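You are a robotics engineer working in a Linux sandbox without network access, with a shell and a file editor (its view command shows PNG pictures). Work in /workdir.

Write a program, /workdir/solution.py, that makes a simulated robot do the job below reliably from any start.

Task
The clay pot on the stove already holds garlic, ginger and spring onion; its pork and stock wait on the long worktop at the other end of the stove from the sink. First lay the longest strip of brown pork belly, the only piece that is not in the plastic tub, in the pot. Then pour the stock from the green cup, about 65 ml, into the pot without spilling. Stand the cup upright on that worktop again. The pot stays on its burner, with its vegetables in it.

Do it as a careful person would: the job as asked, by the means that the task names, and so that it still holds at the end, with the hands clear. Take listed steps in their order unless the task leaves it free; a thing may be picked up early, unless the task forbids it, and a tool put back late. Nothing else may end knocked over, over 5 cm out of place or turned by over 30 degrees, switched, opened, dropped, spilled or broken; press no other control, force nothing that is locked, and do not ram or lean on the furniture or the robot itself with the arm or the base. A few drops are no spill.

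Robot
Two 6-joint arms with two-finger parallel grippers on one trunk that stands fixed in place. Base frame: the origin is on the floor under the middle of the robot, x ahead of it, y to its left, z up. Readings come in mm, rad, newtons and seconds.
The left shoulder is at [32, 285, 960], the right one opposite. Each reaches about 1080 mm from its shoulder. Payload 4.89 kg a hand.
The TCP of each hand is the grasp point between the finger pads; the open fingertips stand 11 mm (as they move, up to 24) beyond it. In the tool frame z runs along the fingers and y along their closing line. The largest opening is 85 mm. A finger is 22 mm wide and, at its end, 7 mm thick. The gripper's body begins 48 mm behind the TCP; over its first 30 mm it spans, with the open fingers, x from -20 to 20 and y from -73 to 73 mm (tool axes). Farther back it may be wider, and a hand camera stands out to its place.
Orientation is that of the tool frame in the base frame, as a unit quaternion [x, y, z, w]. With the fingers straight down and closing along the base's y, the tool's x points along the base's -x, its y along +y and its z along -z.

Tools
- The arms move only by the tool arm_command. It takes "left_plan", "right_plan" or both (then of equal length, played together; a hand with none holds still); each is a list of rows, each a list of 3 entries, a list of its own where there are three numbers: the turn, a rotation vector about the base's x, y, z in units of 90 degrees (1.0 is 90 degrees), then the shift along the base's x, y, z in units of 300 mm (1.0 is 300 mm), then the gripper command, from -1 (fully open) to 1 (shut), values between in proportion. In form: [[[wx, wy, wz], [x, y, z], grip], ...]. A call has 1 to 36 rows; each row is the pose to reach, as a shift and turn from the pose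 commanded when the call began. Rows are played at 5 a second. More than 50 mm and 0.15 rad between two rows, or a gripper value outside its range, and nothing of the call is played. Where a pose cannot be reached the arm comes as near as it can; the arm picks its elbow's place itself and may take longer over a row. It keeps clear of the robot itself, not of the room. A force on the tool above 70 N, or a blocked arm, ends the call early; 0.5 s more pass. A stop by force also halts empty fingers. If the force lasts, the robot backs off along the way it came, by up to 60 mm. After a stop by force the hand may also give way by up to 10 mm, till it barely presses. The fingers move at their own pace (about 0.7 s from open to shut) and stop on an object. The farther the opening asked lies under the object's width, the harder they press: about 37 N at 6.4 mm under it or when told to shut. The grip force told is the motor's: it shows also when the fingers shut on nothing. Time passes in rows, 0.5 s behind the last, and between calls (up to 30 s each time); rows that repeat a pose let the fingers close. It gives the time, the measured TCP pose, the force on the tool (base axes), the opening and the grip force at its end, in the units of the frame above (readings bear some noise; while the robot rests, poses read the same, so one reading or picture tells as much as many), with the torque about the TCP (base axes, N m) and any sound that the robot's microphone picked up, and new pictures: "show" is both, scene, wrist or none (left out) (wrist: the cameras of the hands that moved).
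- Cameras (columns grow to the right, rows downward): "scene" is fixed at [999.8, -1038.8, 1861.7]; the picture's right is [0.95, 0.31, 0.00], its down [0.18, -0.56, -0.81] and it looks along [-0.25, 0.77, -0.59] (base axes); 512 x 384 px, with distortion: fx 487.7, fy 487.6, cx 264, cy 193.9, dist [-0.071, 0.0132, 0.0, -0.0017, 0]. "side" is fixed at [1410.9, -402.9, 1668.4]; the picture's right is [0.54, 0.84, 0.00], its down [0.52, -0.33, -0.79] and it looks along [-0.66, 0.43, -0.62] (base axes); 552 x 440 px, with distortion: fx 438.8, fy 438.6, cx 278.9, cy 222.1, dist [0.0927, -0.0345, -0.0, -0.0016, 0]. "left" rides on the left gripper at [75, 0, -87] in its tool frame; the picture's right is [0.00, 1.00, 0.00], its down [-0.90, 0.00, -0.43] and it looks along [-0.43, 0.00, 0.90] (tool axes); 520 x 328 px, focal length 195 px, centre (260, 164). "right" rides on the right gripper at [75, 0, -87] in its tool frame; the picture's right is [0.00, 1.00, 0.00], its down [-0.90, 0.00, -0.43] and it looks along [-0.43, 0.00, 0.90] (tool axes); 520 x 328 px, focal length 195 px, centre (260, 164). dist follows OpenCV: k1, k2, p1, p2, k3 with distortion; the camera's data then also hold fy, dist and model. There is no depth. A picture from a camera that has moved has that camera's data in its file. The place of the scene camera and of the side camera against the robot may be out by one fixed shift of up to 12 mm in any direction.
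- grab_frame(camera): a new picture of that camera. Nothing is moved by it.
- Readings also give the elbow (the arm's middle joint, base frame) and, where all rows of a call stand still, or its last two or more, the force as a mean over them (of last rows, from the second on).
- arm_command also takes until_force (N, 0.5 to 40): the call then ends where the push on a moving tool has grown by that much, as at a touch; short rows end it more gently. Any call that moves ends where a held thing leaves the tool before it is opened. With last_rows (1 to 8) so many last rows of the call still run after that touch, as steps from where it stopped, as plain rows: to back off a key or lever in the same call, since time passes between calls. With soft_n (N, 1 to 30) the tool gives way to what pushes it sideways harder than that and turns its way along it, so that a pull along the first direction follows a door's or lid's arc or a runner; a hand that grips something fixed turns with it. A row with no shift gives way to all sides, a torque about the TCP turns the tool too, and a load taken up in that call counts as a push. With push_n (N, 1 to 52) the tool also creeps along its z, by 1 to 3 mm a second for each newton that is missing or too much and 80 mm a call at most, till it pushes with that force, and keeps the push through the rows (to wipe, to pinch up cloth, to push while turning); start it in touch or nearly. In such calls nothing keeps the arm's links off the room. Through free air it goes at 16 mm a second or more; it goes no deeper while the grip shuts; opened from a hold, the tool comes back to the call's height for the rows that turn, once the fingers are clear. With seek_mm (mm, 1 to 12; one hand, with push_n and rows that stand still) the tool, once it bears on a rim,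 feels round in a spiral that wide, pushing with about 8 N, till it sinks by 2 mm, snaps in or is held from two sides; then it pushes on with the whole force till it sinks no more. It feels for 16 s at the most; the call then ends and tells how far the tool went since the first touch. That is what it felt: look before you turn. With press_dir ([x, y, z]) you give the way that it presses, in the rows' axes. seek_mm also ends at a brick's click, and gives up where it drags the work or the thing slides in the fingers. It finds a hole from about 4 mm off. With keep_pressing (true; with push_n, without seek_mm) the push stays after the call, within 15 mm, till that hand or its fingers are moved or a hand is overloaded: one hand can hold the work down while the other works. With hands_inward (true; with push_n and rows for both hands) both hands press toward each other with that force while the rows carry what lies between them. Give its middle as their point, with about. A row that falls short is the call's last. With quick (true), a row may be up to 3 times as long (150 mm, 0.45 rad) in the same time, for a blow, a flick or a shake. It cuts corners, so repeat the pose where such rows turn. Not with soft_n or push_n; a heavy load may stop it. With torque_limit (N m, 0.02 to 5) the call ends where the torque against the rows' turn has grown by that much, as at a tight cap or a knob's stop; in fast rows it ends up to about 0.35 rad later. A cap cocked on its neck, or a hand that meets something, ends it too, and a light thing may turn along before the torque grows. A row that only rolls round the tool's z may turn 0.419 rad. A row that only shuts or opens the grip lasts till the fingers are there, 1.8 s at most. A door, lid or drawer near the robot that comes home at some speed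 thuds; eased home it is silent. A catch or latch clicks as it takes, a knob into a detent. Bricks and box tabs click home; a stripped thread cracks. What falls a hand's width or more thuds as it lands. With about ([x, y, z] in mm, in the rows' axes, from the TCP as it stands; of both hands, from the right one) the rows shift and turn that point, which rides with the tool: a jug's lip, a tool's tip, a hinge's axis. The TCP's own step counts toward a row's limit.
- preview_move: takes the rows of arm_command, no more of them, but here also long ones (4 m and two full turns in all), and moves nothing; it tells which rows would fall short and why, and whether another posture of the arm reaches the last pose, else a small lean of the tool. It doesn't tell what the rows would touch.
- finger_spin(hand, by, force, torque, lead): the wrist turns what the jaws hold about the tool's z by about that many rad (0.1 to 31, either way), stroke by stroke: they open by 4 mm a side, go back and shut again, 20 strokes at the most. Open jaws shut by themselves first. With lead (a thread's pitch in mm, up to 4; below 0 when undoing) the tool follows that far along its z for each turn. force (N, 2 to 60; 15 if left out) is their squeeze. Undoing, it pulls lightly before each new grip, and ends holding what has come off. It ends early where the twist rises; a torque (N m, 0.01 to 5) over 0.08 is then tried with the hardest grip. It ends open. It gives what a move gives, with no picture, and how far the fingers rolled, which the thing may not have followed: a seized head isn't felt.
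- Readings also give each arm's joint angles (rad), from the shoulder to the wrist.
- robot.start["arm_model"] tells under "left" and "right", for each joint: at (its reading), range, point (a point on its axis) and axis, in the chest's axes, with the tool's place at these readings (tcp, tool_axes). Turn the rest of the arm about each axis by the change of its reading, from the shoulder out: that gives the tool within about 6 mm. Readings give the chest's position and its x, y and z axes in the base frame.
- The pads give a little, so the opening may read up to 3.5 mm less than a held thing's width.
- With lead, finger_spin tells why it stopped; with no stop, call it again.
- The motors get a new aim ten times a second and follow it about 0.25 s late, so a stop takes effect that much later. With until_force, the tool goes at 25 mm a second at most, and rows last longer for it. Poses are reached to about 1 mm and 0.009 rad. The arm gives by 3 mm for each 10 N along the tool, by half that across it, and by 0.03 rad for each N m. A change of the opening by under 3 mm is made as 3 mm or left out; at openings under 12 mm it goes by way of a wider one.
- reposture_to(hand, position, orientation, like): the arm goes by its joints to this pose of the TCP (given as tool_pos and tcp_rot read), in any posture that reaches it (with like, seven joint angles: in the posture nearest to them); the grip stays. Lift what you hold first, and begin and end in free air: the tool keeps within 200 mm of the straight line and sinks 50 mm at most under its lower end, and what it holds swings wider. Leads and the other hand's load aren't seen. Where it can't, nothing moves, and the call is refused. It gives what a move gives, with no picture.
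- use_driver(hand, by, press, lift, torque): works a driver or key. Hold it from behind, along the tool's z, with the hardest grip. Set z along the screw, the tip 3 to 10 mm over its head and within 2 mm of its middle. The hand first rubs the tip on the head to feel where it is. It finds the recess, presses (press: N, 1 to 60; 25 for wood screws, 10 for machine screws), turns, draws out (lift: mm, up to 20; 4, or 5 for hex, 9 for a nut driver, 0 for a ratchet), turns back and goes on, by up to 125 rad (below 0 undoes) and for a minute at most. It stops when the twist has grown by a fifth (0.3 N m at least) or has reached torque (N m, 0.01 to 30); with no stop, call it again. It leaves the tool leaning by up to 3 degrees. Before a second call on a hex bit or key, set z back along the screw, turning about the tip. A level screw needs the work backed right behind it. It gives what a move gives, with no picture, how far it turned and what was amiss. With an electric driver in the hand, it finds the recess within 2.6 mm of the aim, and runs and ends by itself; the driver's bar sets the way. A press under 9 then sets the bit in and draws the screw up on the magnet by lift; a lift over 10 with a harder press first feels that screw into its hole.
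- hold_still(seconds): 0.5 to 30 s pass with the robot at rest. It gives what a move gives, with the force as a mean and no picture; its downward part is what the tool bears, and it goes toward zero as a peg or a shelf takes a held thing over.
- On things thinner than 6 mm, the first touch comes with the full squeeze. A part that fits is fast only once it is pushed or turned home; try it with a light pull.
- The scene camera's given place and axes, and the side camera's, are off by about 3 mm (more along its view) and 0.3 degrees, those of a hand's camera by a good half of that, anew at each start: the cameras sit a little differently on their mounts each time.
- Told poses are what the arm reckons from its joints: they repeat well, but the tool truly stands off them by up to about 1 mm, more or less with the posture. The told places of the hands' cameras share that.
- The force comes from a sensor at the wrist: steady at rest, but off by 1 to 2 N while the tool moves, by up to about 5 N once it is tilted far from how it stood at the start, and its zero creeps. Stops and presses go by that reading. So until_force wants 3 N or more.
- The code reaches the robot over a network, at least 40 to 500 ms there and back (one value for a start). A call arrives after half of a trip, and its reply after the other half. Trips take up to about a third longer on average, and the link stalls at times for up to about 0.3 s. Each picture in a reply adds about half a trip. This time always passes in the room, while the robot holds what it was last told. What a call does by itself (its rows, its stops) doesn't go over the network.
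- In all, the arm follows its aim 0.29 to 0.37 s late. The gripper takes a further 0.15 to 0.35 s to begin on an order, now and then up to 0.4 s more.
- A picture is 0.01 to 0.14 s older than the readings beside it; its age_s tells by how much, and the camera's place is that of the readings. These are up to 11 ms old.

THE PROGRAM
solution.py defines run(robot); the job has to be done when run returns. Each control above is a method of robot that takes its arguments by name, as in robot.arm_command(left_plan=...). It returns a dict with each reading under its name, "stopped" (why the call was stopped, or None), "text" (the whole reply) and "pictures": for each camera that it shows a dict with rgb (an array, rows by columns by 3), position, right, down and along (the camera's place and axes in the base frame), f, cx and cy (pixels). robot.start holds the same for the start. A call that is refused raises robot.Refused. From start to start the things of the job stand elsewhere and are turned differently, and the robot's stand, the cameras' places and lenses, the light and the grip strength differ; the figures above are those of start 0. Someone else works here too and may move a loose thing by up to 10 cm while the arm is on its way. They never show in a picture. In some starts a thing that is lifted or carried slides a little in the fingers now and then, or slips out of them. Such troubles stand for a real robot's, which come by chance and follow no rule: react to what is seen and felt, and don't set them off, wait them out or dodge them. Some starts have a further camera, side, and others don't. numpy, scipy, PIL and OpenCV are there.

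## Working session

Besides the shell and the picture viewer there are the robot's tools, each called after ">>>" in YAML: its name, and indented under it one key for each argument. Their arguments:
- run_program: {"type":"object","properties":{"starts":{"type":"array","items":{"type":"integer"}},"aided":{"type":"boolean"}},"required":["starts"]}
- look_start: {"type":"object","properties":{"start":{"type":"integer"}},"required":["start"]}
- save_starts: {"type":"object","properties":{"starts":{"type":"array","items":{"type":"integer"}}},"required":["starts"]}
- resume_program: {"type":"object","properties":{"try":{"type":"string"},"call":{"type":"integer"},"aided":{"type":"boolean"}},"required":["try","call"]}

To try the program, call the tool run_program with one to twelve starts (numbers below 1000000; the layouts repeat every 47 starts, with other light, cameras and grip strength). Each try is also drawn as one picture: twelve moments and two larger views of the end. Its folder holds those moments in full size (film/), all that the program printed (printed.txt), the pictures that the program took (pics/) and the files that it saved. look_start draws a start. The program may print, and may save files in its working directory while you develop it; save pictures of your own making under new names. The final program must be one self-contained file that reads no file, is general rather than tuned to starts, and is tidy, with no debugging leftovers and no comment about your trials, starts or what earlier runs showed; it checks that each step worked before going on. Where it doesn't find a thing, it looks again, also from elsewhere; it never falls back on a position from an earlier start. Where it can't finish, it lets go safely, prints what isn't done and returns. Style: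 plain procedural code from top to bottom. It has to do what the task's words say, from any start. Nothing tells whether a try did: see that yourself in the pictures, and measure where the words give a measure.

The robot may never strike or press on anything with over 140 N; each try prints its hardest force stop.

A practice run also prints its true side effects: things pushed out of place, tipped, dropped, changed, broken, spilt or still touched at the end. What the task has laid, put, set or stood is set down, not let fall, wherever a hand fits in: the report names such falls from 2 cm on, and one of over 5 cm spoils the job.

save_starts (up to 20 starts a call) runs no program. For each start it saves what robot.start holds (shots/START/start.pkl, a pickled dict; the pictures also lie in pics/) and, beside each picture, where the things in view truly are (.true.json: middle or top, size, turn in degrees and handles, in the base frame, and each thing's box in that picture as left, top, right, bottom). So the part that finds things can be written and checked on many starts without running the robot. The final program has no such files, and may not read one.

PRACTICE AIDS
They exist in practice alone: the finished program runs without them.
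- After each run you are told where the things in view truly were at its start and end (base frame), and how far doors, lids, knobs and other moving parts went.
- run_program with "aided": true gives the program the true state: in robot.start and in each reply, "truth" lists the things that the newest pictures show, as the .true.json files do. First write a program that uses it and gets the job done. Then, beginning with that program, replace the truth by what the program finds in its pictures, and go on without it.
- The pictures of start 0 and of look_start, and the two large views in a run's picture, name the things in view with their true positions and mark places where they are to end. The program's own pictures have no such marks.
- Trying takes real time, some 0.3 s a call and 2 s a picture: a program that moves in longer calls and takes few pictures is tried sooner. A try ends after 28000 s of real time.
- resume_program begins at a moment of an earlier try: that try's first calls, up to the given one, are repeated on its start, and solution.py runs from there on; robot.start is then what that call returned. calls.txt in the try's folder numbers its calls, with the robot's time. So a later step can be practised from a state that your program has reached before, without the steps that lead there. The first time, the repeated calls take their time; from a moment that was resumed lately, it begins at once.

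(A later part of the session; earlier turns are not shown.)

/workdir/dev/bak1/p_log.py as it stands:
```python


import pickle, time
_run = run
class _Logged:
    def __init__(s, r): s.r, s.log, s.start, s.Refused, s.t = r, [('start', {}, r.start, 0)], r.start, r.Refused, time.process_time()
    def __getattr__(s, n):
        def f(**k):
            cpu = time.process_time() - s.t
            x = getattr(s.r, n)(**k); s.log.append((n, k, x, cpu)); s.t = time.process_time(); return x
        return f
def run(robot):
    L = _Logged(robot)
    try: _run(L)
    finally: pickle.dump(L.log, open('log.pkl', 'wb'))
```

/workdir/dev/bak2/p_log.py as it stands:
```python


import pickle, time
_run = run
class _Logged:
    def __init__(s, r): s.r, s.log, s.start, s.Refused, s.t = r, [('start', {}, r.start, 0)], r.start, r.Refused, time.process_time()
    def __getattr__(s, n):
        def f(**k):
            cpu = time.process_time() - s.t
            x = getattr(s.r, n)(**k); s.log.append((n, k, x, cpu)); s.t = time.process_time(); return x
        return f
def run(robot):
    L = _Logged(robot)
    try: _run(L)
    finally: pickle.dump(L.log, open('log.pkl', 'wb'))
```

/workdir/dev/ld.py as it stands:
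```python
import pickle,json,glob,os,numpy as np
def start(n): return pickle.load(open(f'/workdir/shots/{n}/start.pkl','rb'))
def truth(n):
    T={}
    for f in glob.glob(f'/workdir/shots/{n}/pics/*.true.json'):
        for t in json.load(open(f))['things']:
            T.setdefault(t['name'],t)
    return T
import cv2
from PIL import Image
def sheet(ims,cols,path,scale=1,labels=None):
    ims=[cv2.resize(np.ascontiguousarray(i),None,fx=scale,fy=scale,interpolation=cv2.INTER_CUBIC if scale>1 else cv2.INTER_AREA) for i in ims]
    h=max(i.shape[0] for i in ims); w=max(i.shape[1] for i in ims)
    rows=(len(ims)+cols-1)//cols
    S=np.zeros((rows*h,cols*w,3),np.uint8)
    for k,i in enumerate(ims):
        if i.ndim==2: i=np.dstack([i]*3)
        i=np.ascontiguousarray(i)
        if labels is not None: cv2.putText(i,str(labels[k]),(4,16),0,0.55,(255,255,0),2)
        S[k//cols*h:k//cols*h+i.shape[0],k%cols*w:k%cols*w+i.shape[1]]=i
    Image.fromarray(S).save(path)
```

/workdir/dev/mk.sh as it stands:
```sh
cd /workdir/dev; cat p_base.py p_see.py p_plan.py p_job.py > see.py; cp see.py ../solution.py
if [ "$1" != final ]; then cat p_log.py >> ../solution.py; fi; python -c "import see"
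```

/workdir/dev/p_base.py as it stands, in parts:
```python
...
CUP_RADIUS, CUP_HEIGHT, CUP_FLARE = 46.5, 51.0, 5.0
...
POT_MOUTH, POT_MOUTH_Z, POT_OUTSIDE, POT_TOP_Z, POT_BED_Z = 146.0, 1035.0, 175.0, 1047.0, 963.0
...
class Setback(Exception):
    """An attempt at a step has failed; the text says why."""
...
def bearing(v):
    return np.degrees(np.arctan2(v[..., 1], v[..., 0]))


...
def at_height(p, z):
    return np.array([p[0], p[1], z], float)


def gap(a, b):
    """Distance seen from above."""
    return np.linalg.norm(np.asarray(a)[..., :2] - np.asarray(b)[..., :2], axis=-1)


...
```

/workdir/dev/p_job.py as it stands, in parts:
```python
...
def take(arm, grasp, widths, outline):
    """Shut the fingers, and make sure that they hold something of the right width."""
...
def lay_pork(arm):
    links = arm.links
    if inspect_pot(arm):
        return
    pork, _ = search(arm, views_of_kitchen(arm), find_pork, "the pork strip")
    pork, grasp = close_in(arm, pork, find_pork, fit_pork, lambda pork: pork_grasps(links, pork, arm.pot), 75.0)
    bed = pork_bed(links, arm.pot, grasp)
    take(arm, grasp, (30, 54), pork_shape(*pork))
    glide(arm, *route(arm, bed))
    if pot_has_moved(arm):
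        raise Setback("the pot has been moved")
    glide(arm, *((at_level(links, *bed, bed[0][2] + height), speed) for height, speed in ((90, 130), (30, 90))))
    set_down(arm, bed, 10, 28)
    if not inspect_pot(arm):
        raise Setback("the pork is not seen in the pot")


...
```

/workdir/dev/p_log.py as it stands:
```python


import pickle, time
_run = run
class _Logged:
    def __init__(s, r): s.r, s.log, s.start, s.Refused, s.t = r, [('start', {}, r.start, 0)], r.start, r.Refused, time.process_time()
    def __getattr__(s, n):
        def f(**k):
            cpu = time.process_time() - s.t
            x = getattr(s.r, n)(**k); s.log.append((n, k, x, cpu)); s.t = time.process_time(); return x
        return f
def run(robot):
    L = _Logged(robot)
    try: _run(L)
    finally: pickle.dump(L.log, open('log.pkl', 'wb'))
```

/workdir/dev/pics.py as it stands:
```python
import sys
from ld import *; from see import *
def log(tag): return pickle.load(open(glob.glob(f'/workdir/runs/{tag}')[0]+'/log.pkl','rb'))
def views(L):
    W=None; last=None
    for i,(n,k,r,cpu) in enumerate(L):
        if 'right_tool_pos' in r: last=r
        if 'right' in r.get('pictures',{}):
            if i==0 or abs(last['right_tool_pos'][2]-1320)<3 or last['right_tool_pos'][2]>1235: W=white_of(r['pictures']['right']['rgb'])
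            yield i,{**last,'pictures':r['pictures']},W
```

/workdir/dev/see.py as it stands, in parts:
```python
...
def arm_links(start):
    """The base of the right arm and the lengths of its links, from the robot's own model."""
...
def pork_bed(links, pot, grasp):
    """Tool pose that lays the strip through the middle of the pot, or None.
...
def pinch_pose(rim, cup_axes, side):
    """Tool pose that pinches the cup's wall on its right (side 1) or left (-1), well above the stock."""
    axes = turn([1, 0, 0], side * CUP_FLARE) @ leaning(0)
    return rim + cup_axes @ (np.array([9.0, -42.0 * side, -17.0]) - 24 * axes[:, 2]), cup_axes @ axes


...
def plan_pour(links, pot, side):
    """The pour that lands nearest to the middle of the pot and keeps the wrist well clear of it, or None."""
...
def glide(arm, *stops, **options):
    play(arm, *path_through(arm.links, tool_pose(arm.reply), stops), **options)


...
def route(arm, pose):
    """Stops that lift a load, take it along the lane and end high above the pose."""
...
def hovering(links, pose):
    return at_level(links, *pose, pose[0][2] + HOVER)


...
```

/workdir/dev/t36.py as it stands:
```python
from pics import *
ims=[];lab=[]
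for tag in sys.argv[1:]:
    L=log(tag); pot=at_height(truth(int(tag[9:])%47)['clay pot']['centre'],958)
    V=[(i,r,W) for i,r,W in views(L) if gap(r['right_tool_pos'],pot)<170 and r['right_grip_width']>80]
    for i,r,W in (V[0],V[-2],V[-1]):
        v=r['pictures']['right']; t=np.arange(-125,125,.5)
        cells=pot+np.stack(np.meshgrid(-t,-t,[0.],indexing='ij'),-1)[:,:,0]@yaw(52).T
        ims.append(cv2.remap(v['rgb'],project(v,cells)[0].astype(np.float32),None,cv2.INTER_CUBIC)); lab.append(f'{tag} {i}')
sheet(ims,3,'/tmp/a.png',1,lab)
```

View /tmp/a.png

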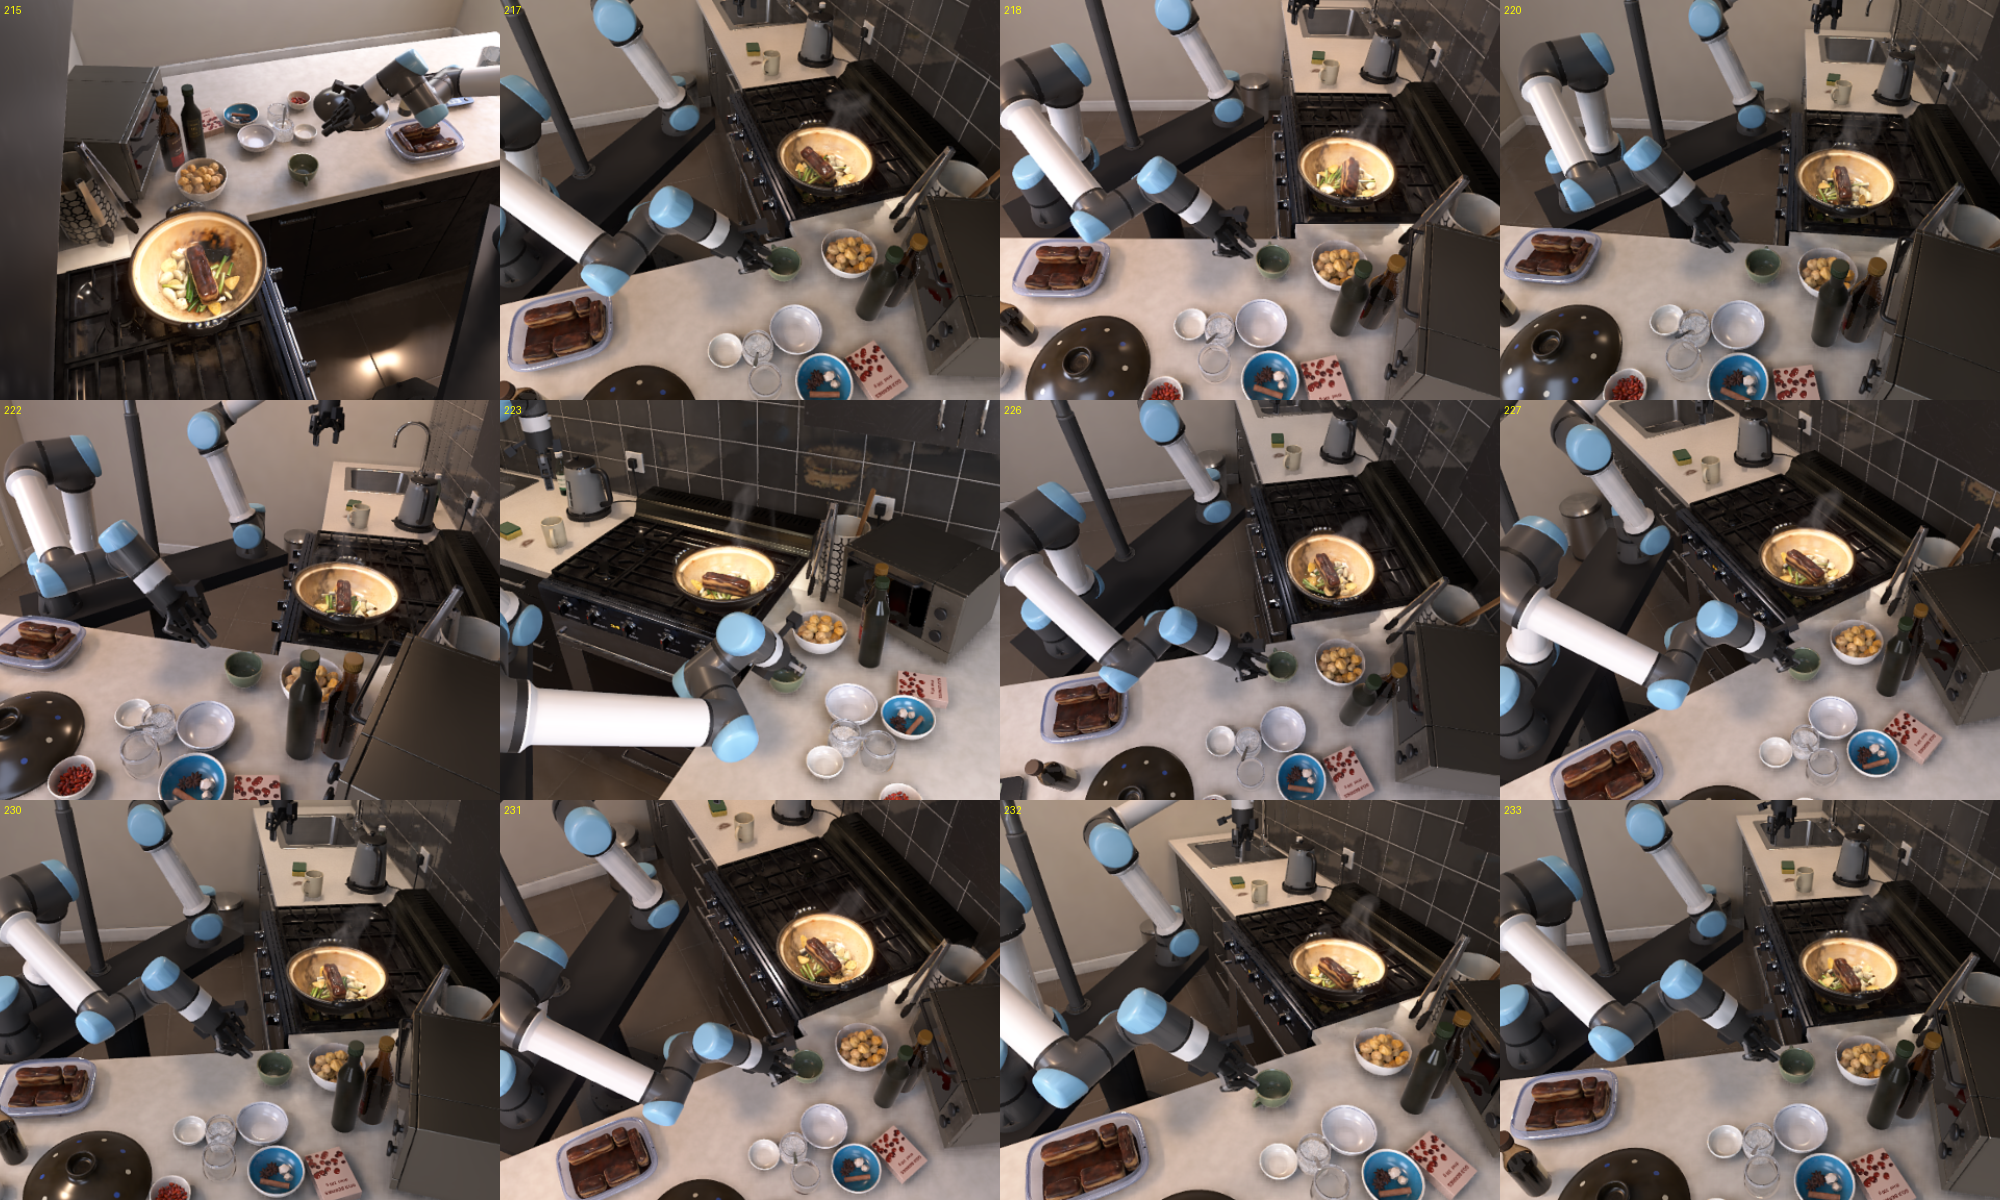

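View /tmp/b.png

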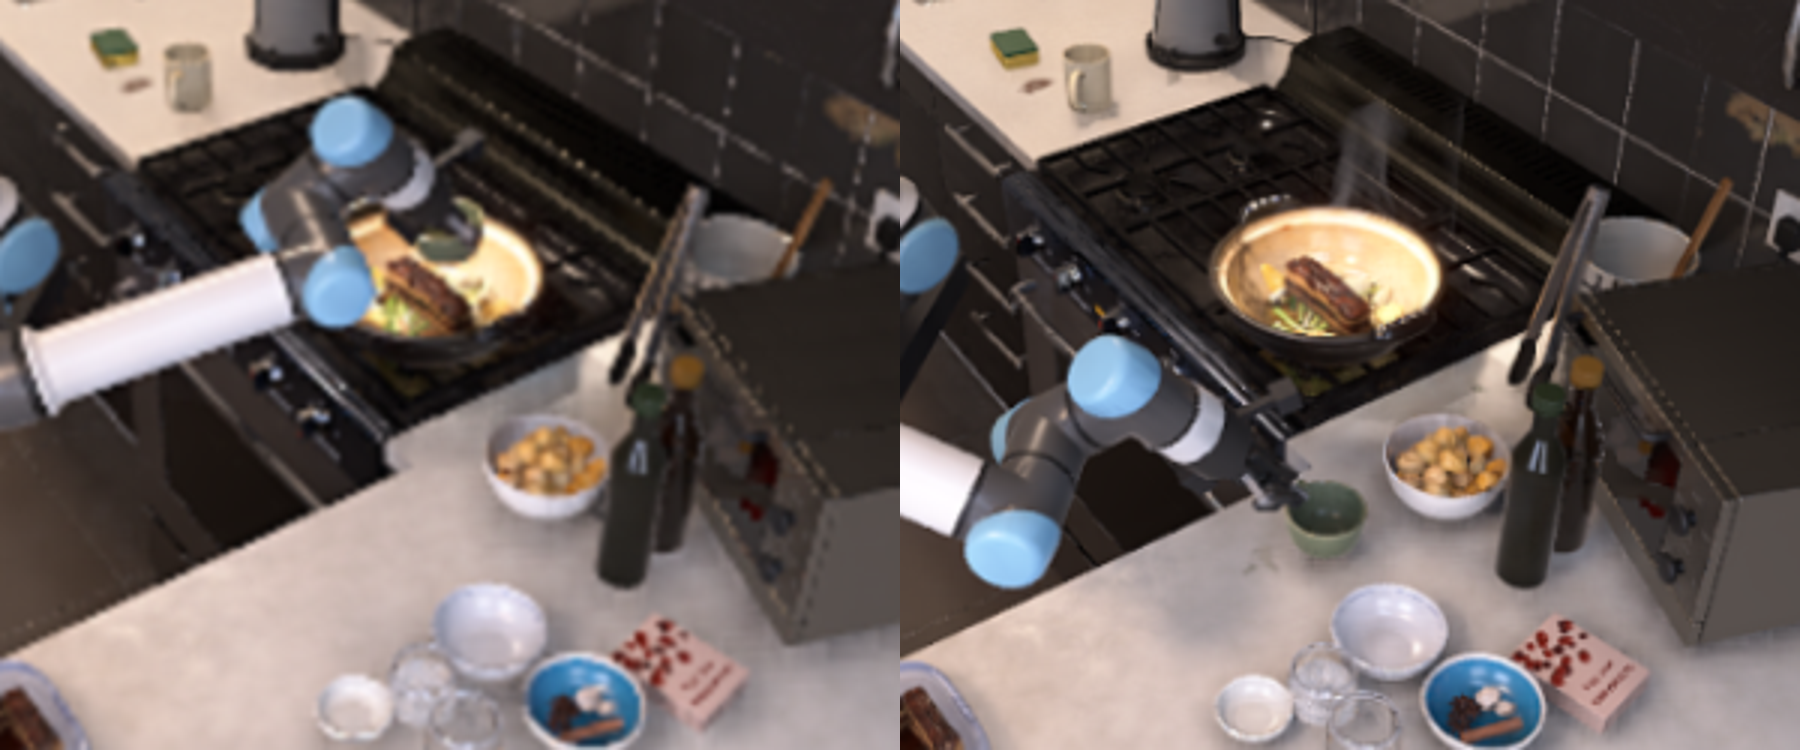

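```bash
cd /workdir/dev; cat > t37.py <<'E'
from pics import *
ims=[];lab=[]
def crop(r): return cv2.resize(r['pictures']['right']['rgb'][60:260,130:350],None,fx=1.5,fy=1.5,interpolation=cv2.INTER_CUBIC)
for tag in sys.argv[1:]:
    L=log(tag)
    idx=[i for i,x in enumerate(L) if 'right' in x[2].get('pictures',{})]
    held=[]
    for i in idx:
        j=i
        while 'right_grip_width' not in L[j][2]: j-=1
        if 3<L[j][2]['right_grip_width']<11: held.append(i)
    for i in held[-2:]:
        ims.append(crop(L[i][2])); lab.append(f'{tag} {i}')
sheet(ims,6,'/tmp/a.png',1,lab)
E
python t37.py 011_start130 011_start135 024_start203 027_start217 027_start218 027_start222 027_start226 027_start230 027_start232
```

```text
Traceback (most recent call last):
  File "/workdir/dev/t37.py", line 5, in <module>
    L=log(tag)
  File "/workdir/dev/pics.py", line 3, in log
    def log(tag): return pickle.load(open(glob.glob(f'/workdir/runs/{tag}')[0]+'/log.pkl','rb'))
                                          ~~~~~~~~~~~~~~~~~~~~~~~~~~~~~~~~~^^^
IndexError: list index out of range
```

View /tmp/a.png

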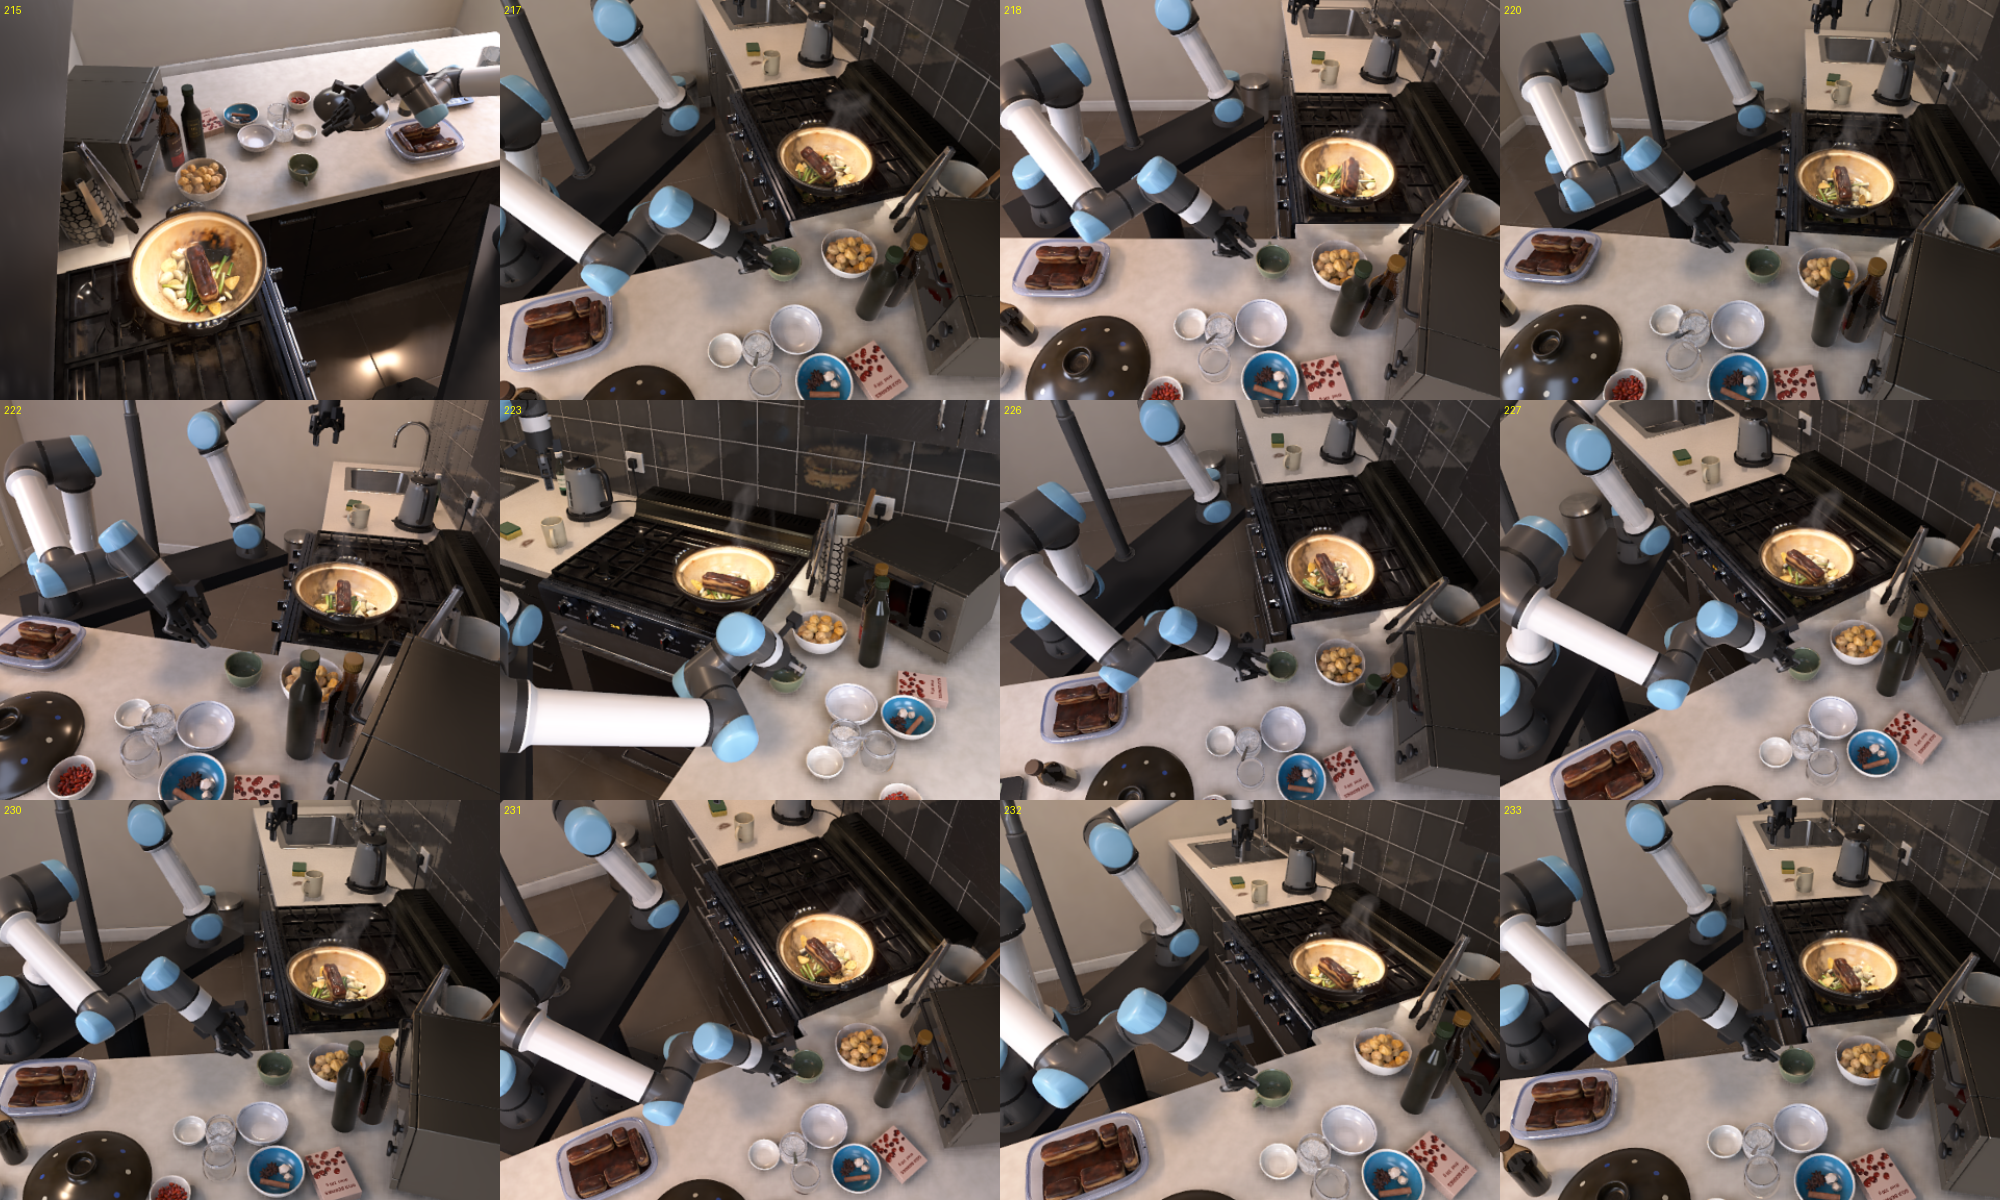

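```bash
cd /workdir/dev; python t37.py 011_start169 011_start160 024_start203 027_start217 027_start218 027_start222 027_start226 027_start230 027_start232 && python -c "
from PIL import Image; print(Image.open('/tmp/a.png').size)"
```

```text
(1980, 900)
```

View /tmp/a.png

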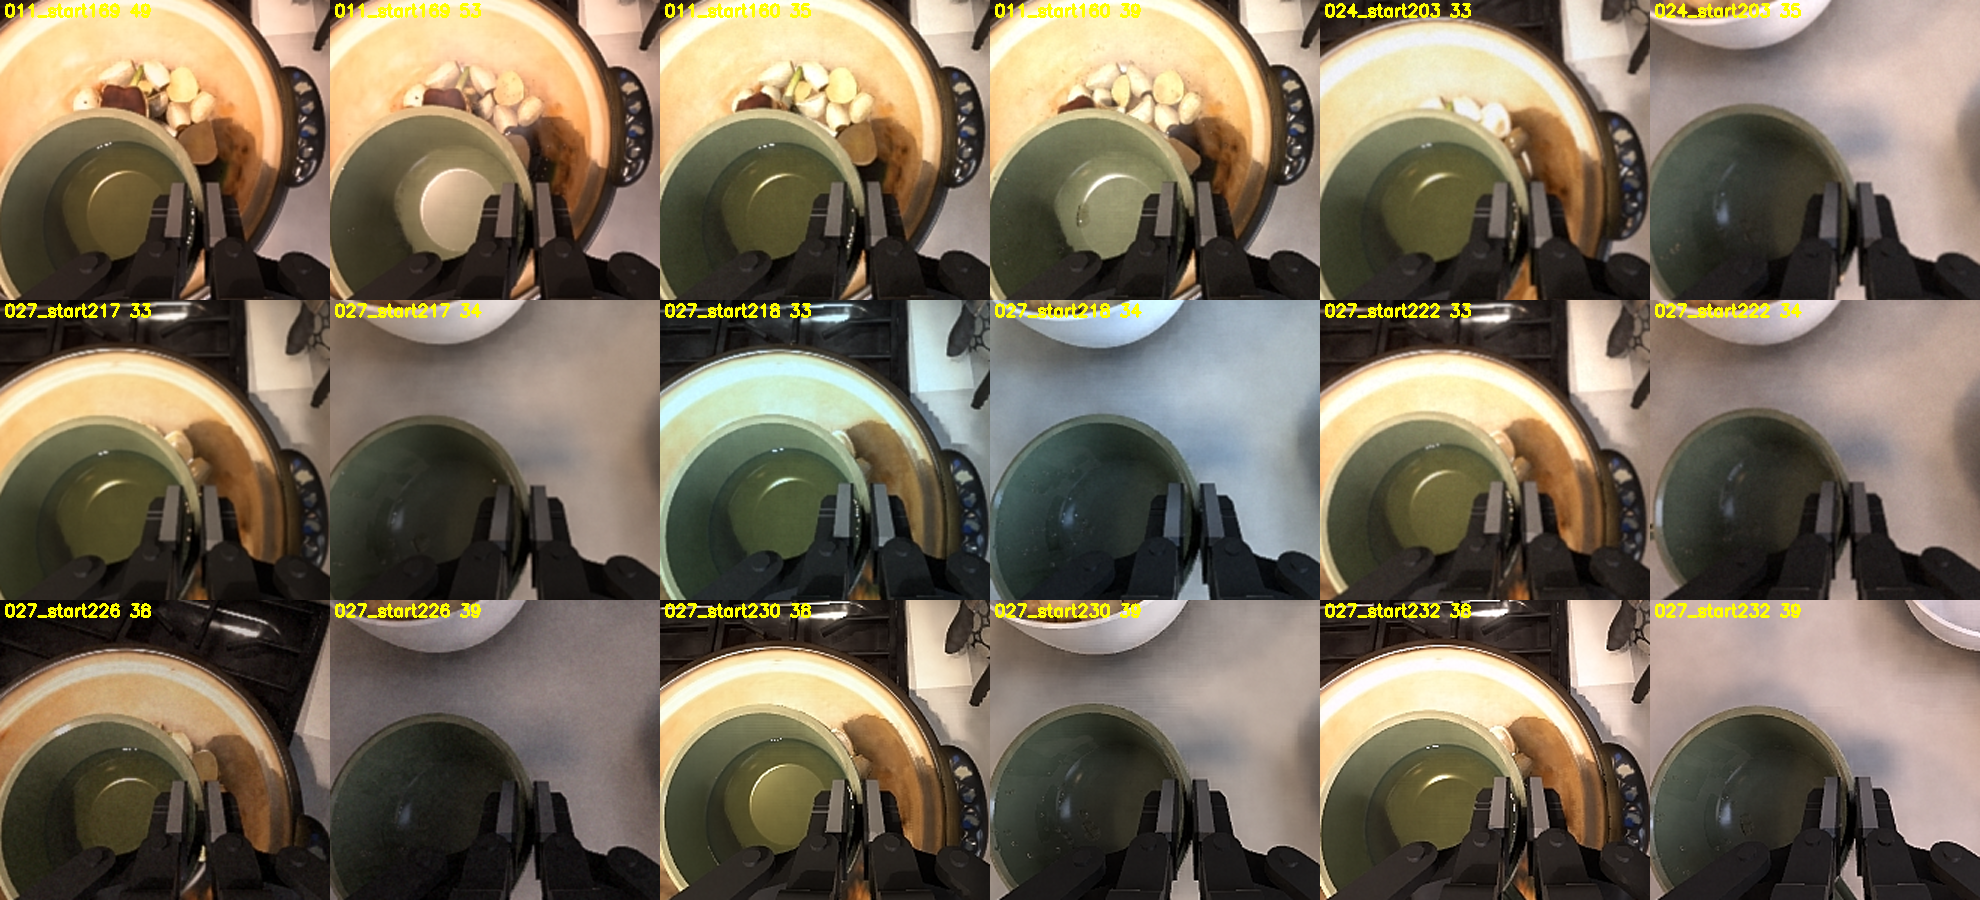

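```bash
cd /workdir/dev; cat > probe_left.py <<'E'

_tip = tip_cup
def tip_cup(arm, poses):
    def weigh(name):
        arm.robot.hold_still(seconds=0.5); r = arm.robot.hold_still(seconds=2); arm.robot.grab_frame(camera='right')
        print(name, r['right_wrist_force'], r['right_torque'], round(r['time'], 1))
    weigh('full')
    _tip(arm, poses)
    glide(arm, *route(arm, poses[0])); weigh('after quick pour')
    glide(arm, *((p, 200) for p in poses)); arm.reply = arm.robot.hold_still(seconds=4)
    glide(arm, *((p, 200) for p in poses[::-1]))
    glide(arm, *route(arm, arm.rests[0]), (hovering(arm.links, arm.rests[0]), 130))
    glide(arm, *route(arm, poses[0])); weigh('after long pour')
    glide(arm, *route(arm, arm.rests[0]), (hovering(arm.links, arm.rests[0]), 130), show='wrist')
E
cat see.py probe_left.py p_log.py > ../solution.py
```

```text
(no output)
```

>>> run_program:
  starts: [222,230]
  aided: true

```text
start 222: the program ran to its end; ended at 133 s after 51 calls; force stops 0; side effects: none; picture: runs/028_start222/film.png
truly, at the start (base frame, mm): long pork belly strip middle [708.0, -231.0, 934.0], turned 80.0 degrees; clay pot middle [778.0, 283.0, 993.0], turned -135.0 degrees; green cup middle [1008.0, -171.0, 935.0], turned 127.0 degrees; worktop top [651.0, -665.0, 910.0], turned -135.0 degrees
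truly, at the end (base frame, mm): long pork belly strip middle [772.0, 291.0, 979.0], turned 140.0 degrees; clay pot middle [778.0, 283.0, 993.0], turned -135.0 degrees; green cup middle [814.0, -80.0, 935.0], turned 131.0 degrees; small white bowl middle [923.0, -241.0, 931.0], turned -135.0 degrees; sugar spoon middle [875.0, -341.0, 951.0], turned -70.0 degrees; sugar jar middle [865.0, -322.0, 937.0], turned -135.0 degrees; peeled chestnut middle [923.0, -19.0, 952.0], turned 127.0 degrees; peeled chestnut middle [954.0, -39.0, 962.0], turned 118.0 degrees; peeled chestnut middle [919.0, 5.0, 963.0], turned 111.0 degrees; sauce dish middle [801.0, -358.0, 923.0], turned -135.0 degrees; peeled chestnut middle [949.0, -17.0, 966.0], turned -140.0 degrees; peeled chestnut middle [948.0, -31.0, 944.0], turned -71.0 degrees; peeled chestnut middle [941.0, 17.0, 973.0], turned 46.0 degrees; peeled chestnut middle [954.0, -5.0, 948.0], turned 79.0 degrees; peeled chestnut middle [910.0, 29.0, 944.0], turned 51.0 degrees; peeled chestnut middle [966.0, 6.0, 973.0], turned 126.0 degrees
full [-1.7, 0.4, -3.3] [-0.02, -0.28, -0.19] 78.9
after quick pour [-1.9, 0.9, -2.5] [-0.08, -0.28, -0.23] 95.4
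after long pour [-1.9, 1.1, -2.5] [-0.1, -0.27, -0.24] 124.6
Done.

start 230: the program ran to its end; ended at 131 s after 51 calls; force stops 0; side effects: none; picture: runs/028_start230/film.png
truly, at the start (base frame, mm): long pork belly strip middle [755.0, -126.0, 934.0], turned 43.0 degrees; clay pot middle [778.0, 283.0, 993.0], turned -135.0 degrees; green cup middle [1008.0, -171.0, 935.0], turned 127.0 degrees; worktop top [651.0, -665.0, 910.0], turned -135.0 degrees; oven dial middle [474.0, 322.0, 866.0], turned to 0.0 degrees (shut 0.0, open 270.0); rear right burner knob middle [571.0, 225.0, 866.0], turned to 0.0 degrees (shut 0.0, open 270.0); garlic clove middle [707.0, 291.0, 954.0], turned 156.0 degrees; ginger slice middle [706.0, 336.0, 963.0], turned -146.0 degrees; ginger slice middle [721.0, 269.0, 952.0], turned -135.0 degrees; spring onion piece middle [719.0, 323.0, 959.0], turned 50.0 degrees; spring onion piece middle [736.0, 236.0, 954.0], turned -68.0 degrees; spring onion piece middle [735.0, 251.0, 955.0], turned -62.0 degrees; spring onion piece middle [741.0, 271.0, 956.0], turned 106.0 degrees
truly, at the end (base frame, mm): long pork belly strip middle [772.0, 281.0, 980.0], turned 140.0 degrees; clay pot middle [778.0, 283.0, 993.0], turned -135.0 degrees; green cup middle [828.0, -78.0, 935.0], turned 129.0 degrees; worktop top [651.0, -665.0, 910.0], turned -135.0 degrees; small white bowl middle [923.0, -241.0, 931.0], turned -135.0 degrees; sugar jar middle [865.0, -322.0, 937.0], turned -135.0 degrees; sugar spoon middle [874.0, -341.0, 951.0], turned -70.0 degrees; peeled chestnut middle [923.0, -19.0, 952.0], turned 127.0 degrees; peeled chestnut middle [954.0, -39.0, 962.0], turned 118.0 degrees; peeled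 chestnut middle [919.0, 5.0, 963.0], turned 111.0 degrees; peeled chestnut middle [949.0, -17.0, 966.0], turned -140.0 degrees; peeled chestnut middle [948.0, -32.0, 944.0], turned -71.0 degrees; sauce dish middle [801.0, -359.0, 923.0], turned -135.0 degrees; peeled chestnut middle [918.0, -1.0, 940.0], turned -118.0 degrees; peeled chestnut middle [941.0, 17.0, 973.0], turned 46.0 degrees; peeled chestnut middle [954.0, -5.0, 948.0], turned 79.0 degrees
truly, parts that move: oven dial turns from 0 (shut) to 270 (open) degrees: 0 at the start, 0 to 0 on the way, 0 at the end; rear right burner knob turns from 0 (shut) to 270 (open) degrees: 0 at the start, 0 to 0 on the way, 0 at the end; front left burner knob turns from 0 (shut) to 270 (open) degrees: 0 at the start, 0 to 0 on the way, 0 at the end; rear left burner knob turns from 0 (shut) to 270 (open) degrees: 0 at the start, 0 to 0 on the way, 0 at the end
full [0.6, -0.3, -2.2] [0.08, 0.0, 0.11] 76.9
after quick pour [0.1, -1.2, -1.6] [0.16, -0.05, 0.13] 93.2
after long pour [0.5, -1.6, -2.2] [0.25, -0.05, 0.18] 122.0
Done.
```

```bash
cd /workdir/dev; sh mk.sh; python - <<'E'
from pics import *
ims=[];lab=[]
for tag in ('028_start222','028_start230'):
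    L=log(tag)
    for i,x in enumerate(L):
        if x[0]=='grab_frame' and L[i-1][0]=='hold_still':
            ims.append(cv2.resize(x[2]['pictures']['right']['rgb'][110:260,125:285],None,fx=3,fy=3,interpolation=cv2.INTER_CUBIC)); lab.append(f'{tag} {i}')
sheet(ims,3,'/tmp/a.png',1,lab)
E
```

```text
(no output)
```

View /tmp/a.png

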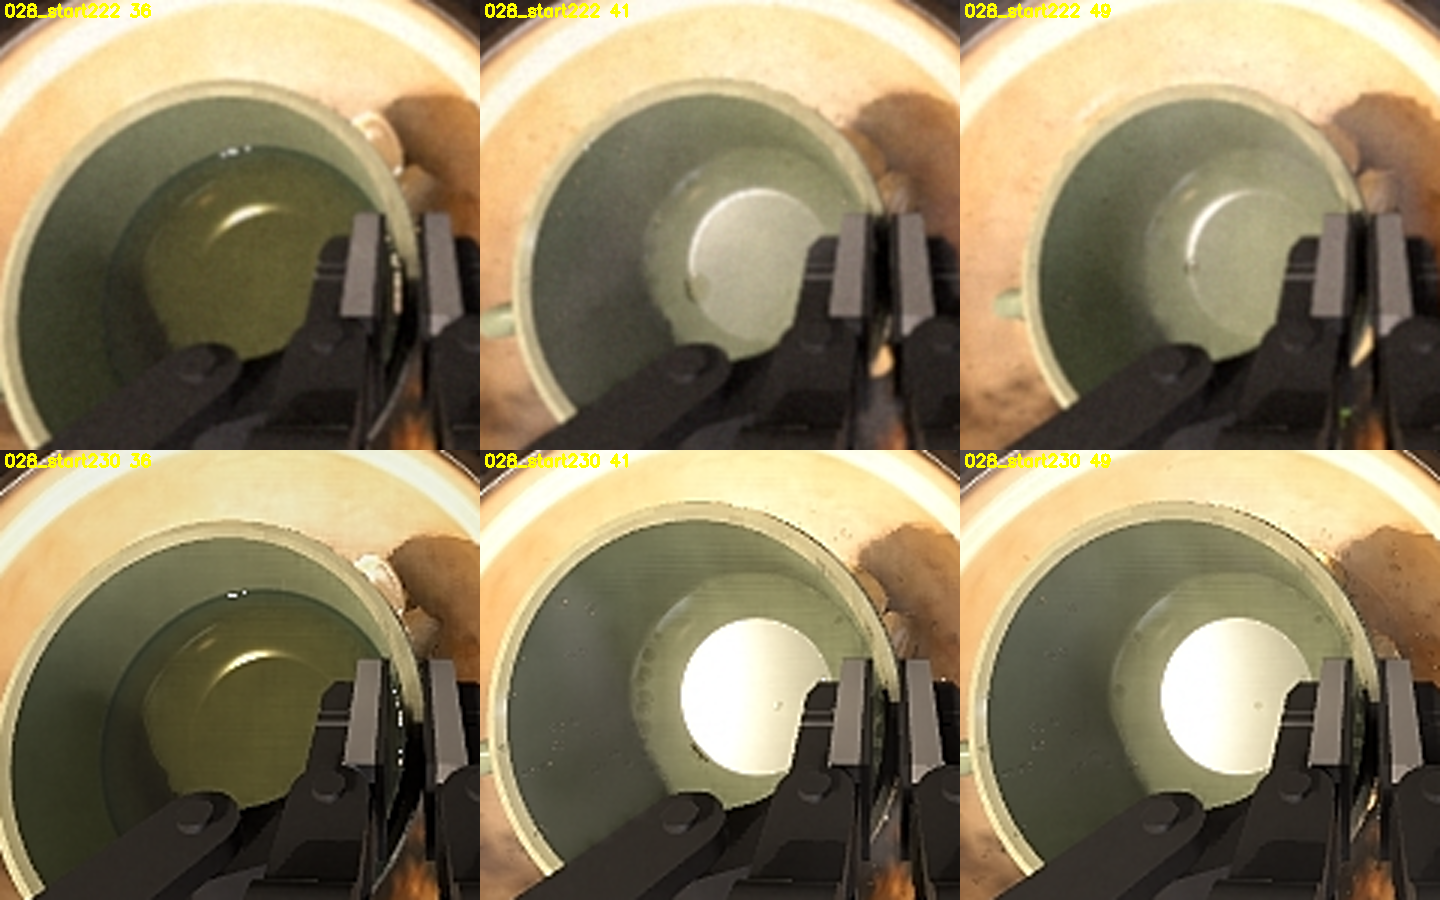

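```bash
cd /workdir/dev; python - <<'E'
s=open('p_job.py').read()
old='''    bed = pork_bed(links, arm.pot, grasp)
    take('''
new='''    bed = pork_bed(links, arm.pot, grasp)
    if bed is None:
        raise Setback("the pot cannot be reached with this hold")
    take('''
assert old in s
open('p_job.py','w').write(s.replace(old,new))
E
sh mk.sh; python - <<'E'
from ld import *
import collections,numpy as np
g=collections.defaultdict(list)
for n in range(47):
    t=truth(n); g[tuple(np.round(t['clay pot']['centre'][:2]).astype(int))].append(n)
for k,v in g.items(): print(k,v)
E
python - <<'E'
import glob,collections
u=collections.defaultdict(list)
for d in sorted(glob.glob('/workdir/runs/02[2-7]_start*')):
    n=int(d.split('start')[1]); u[n%47].append(d.split('/')[-1].replace('_start','/'))
print('layouts not run with this grasp:',[n for n in range(47) if n not in u])
E
```

```text
(np.int64(743), np.int64(247)) [0, 7]
(np.int64(813), np.int64(318)) [1, 5, 10, 19, 28, 36, 41, 46]
(np.int64(742), np.int64(248)) [2, 8, 12, 20, 31, 38, 39, 40]
(np.int64(778), np.int64(283)) [3, 4, 6, 9, 13, 16, 17, 18, 22, 23, 24, 25, 26, 29, 30, 33, 34, 35, 42, 43, 44, 45]
(np.int64(813), np.int64(247)) [11, 15]
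(np.int64(778), np.int64(212)) [14, 27, 32]
(np.int64(813), np.int64(248)) [21, 37]
layouts not run with this grasp: [0, 5, 8, 11, 46]
```

```bash
cd /workdir/dev; python - <<'E'
from ld import *; from see import *
for n in (0,1,2,3,11,14,21):
    s=start(n); links=arm_links(s); pot=at_height(truth(n)['clay pot']['centre'],POT_MOUTH_Z)
    poses=plan_pour(links,pot,1)
    off,ax=pinch_pose(np.zeros(3),np.eye(3),1)
    out=[]
    for k in (0,5,7,10):
        p,a=poses[k]; cup=a@ax.T; rim=p-cup@off; lip=rim+CUP_RADIUS*cup[:,1]
        out.append(round(float(bearing(cup[:,0]))))
    print(n,np.round(pot[:2]),'r',round(gap(pot,links.base)),'lip-pot',np.round(lip-pot),'yaws',out)
E
grep -h "" /workdir/runs/02[45]_start{209,225,203}/printed.txt | head; python t36.py 024_start209 025_start209 024_start225 024_start203
```

```text
0 [743. 247.] r 955 lip-pot [-7. -7. 44.] yaws [66, 74, 78, 84]
1 [813. 318.] r 1054 lip-pot [-36. -35.  44.] yaws [46, 54, 58, 64]
2 [742. 248.] r 955 lip-pot [-7. -7. 44.] yaws [66, 74, 78, 84]
3 [778. 283.] r 1005 lip-pot [-7. -7. 44.] yaws [46, 63, 72, 84]
11 [813. 247.] r 1006 lip-pot [-7. -7. 44.] yaws [44, 60, 69, 82]
14 [778. 212.] r 957 lip-pot [-8. -7. 44.] yaws [63, 71, 75, 81]
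21 [813. 248.] r 1007 lip-pot [-7. -7. 44.] yaws [44, 60, 69, 82]
Done.
Setback: the arm fell short of its aim
Done.
Done.
Done.
```

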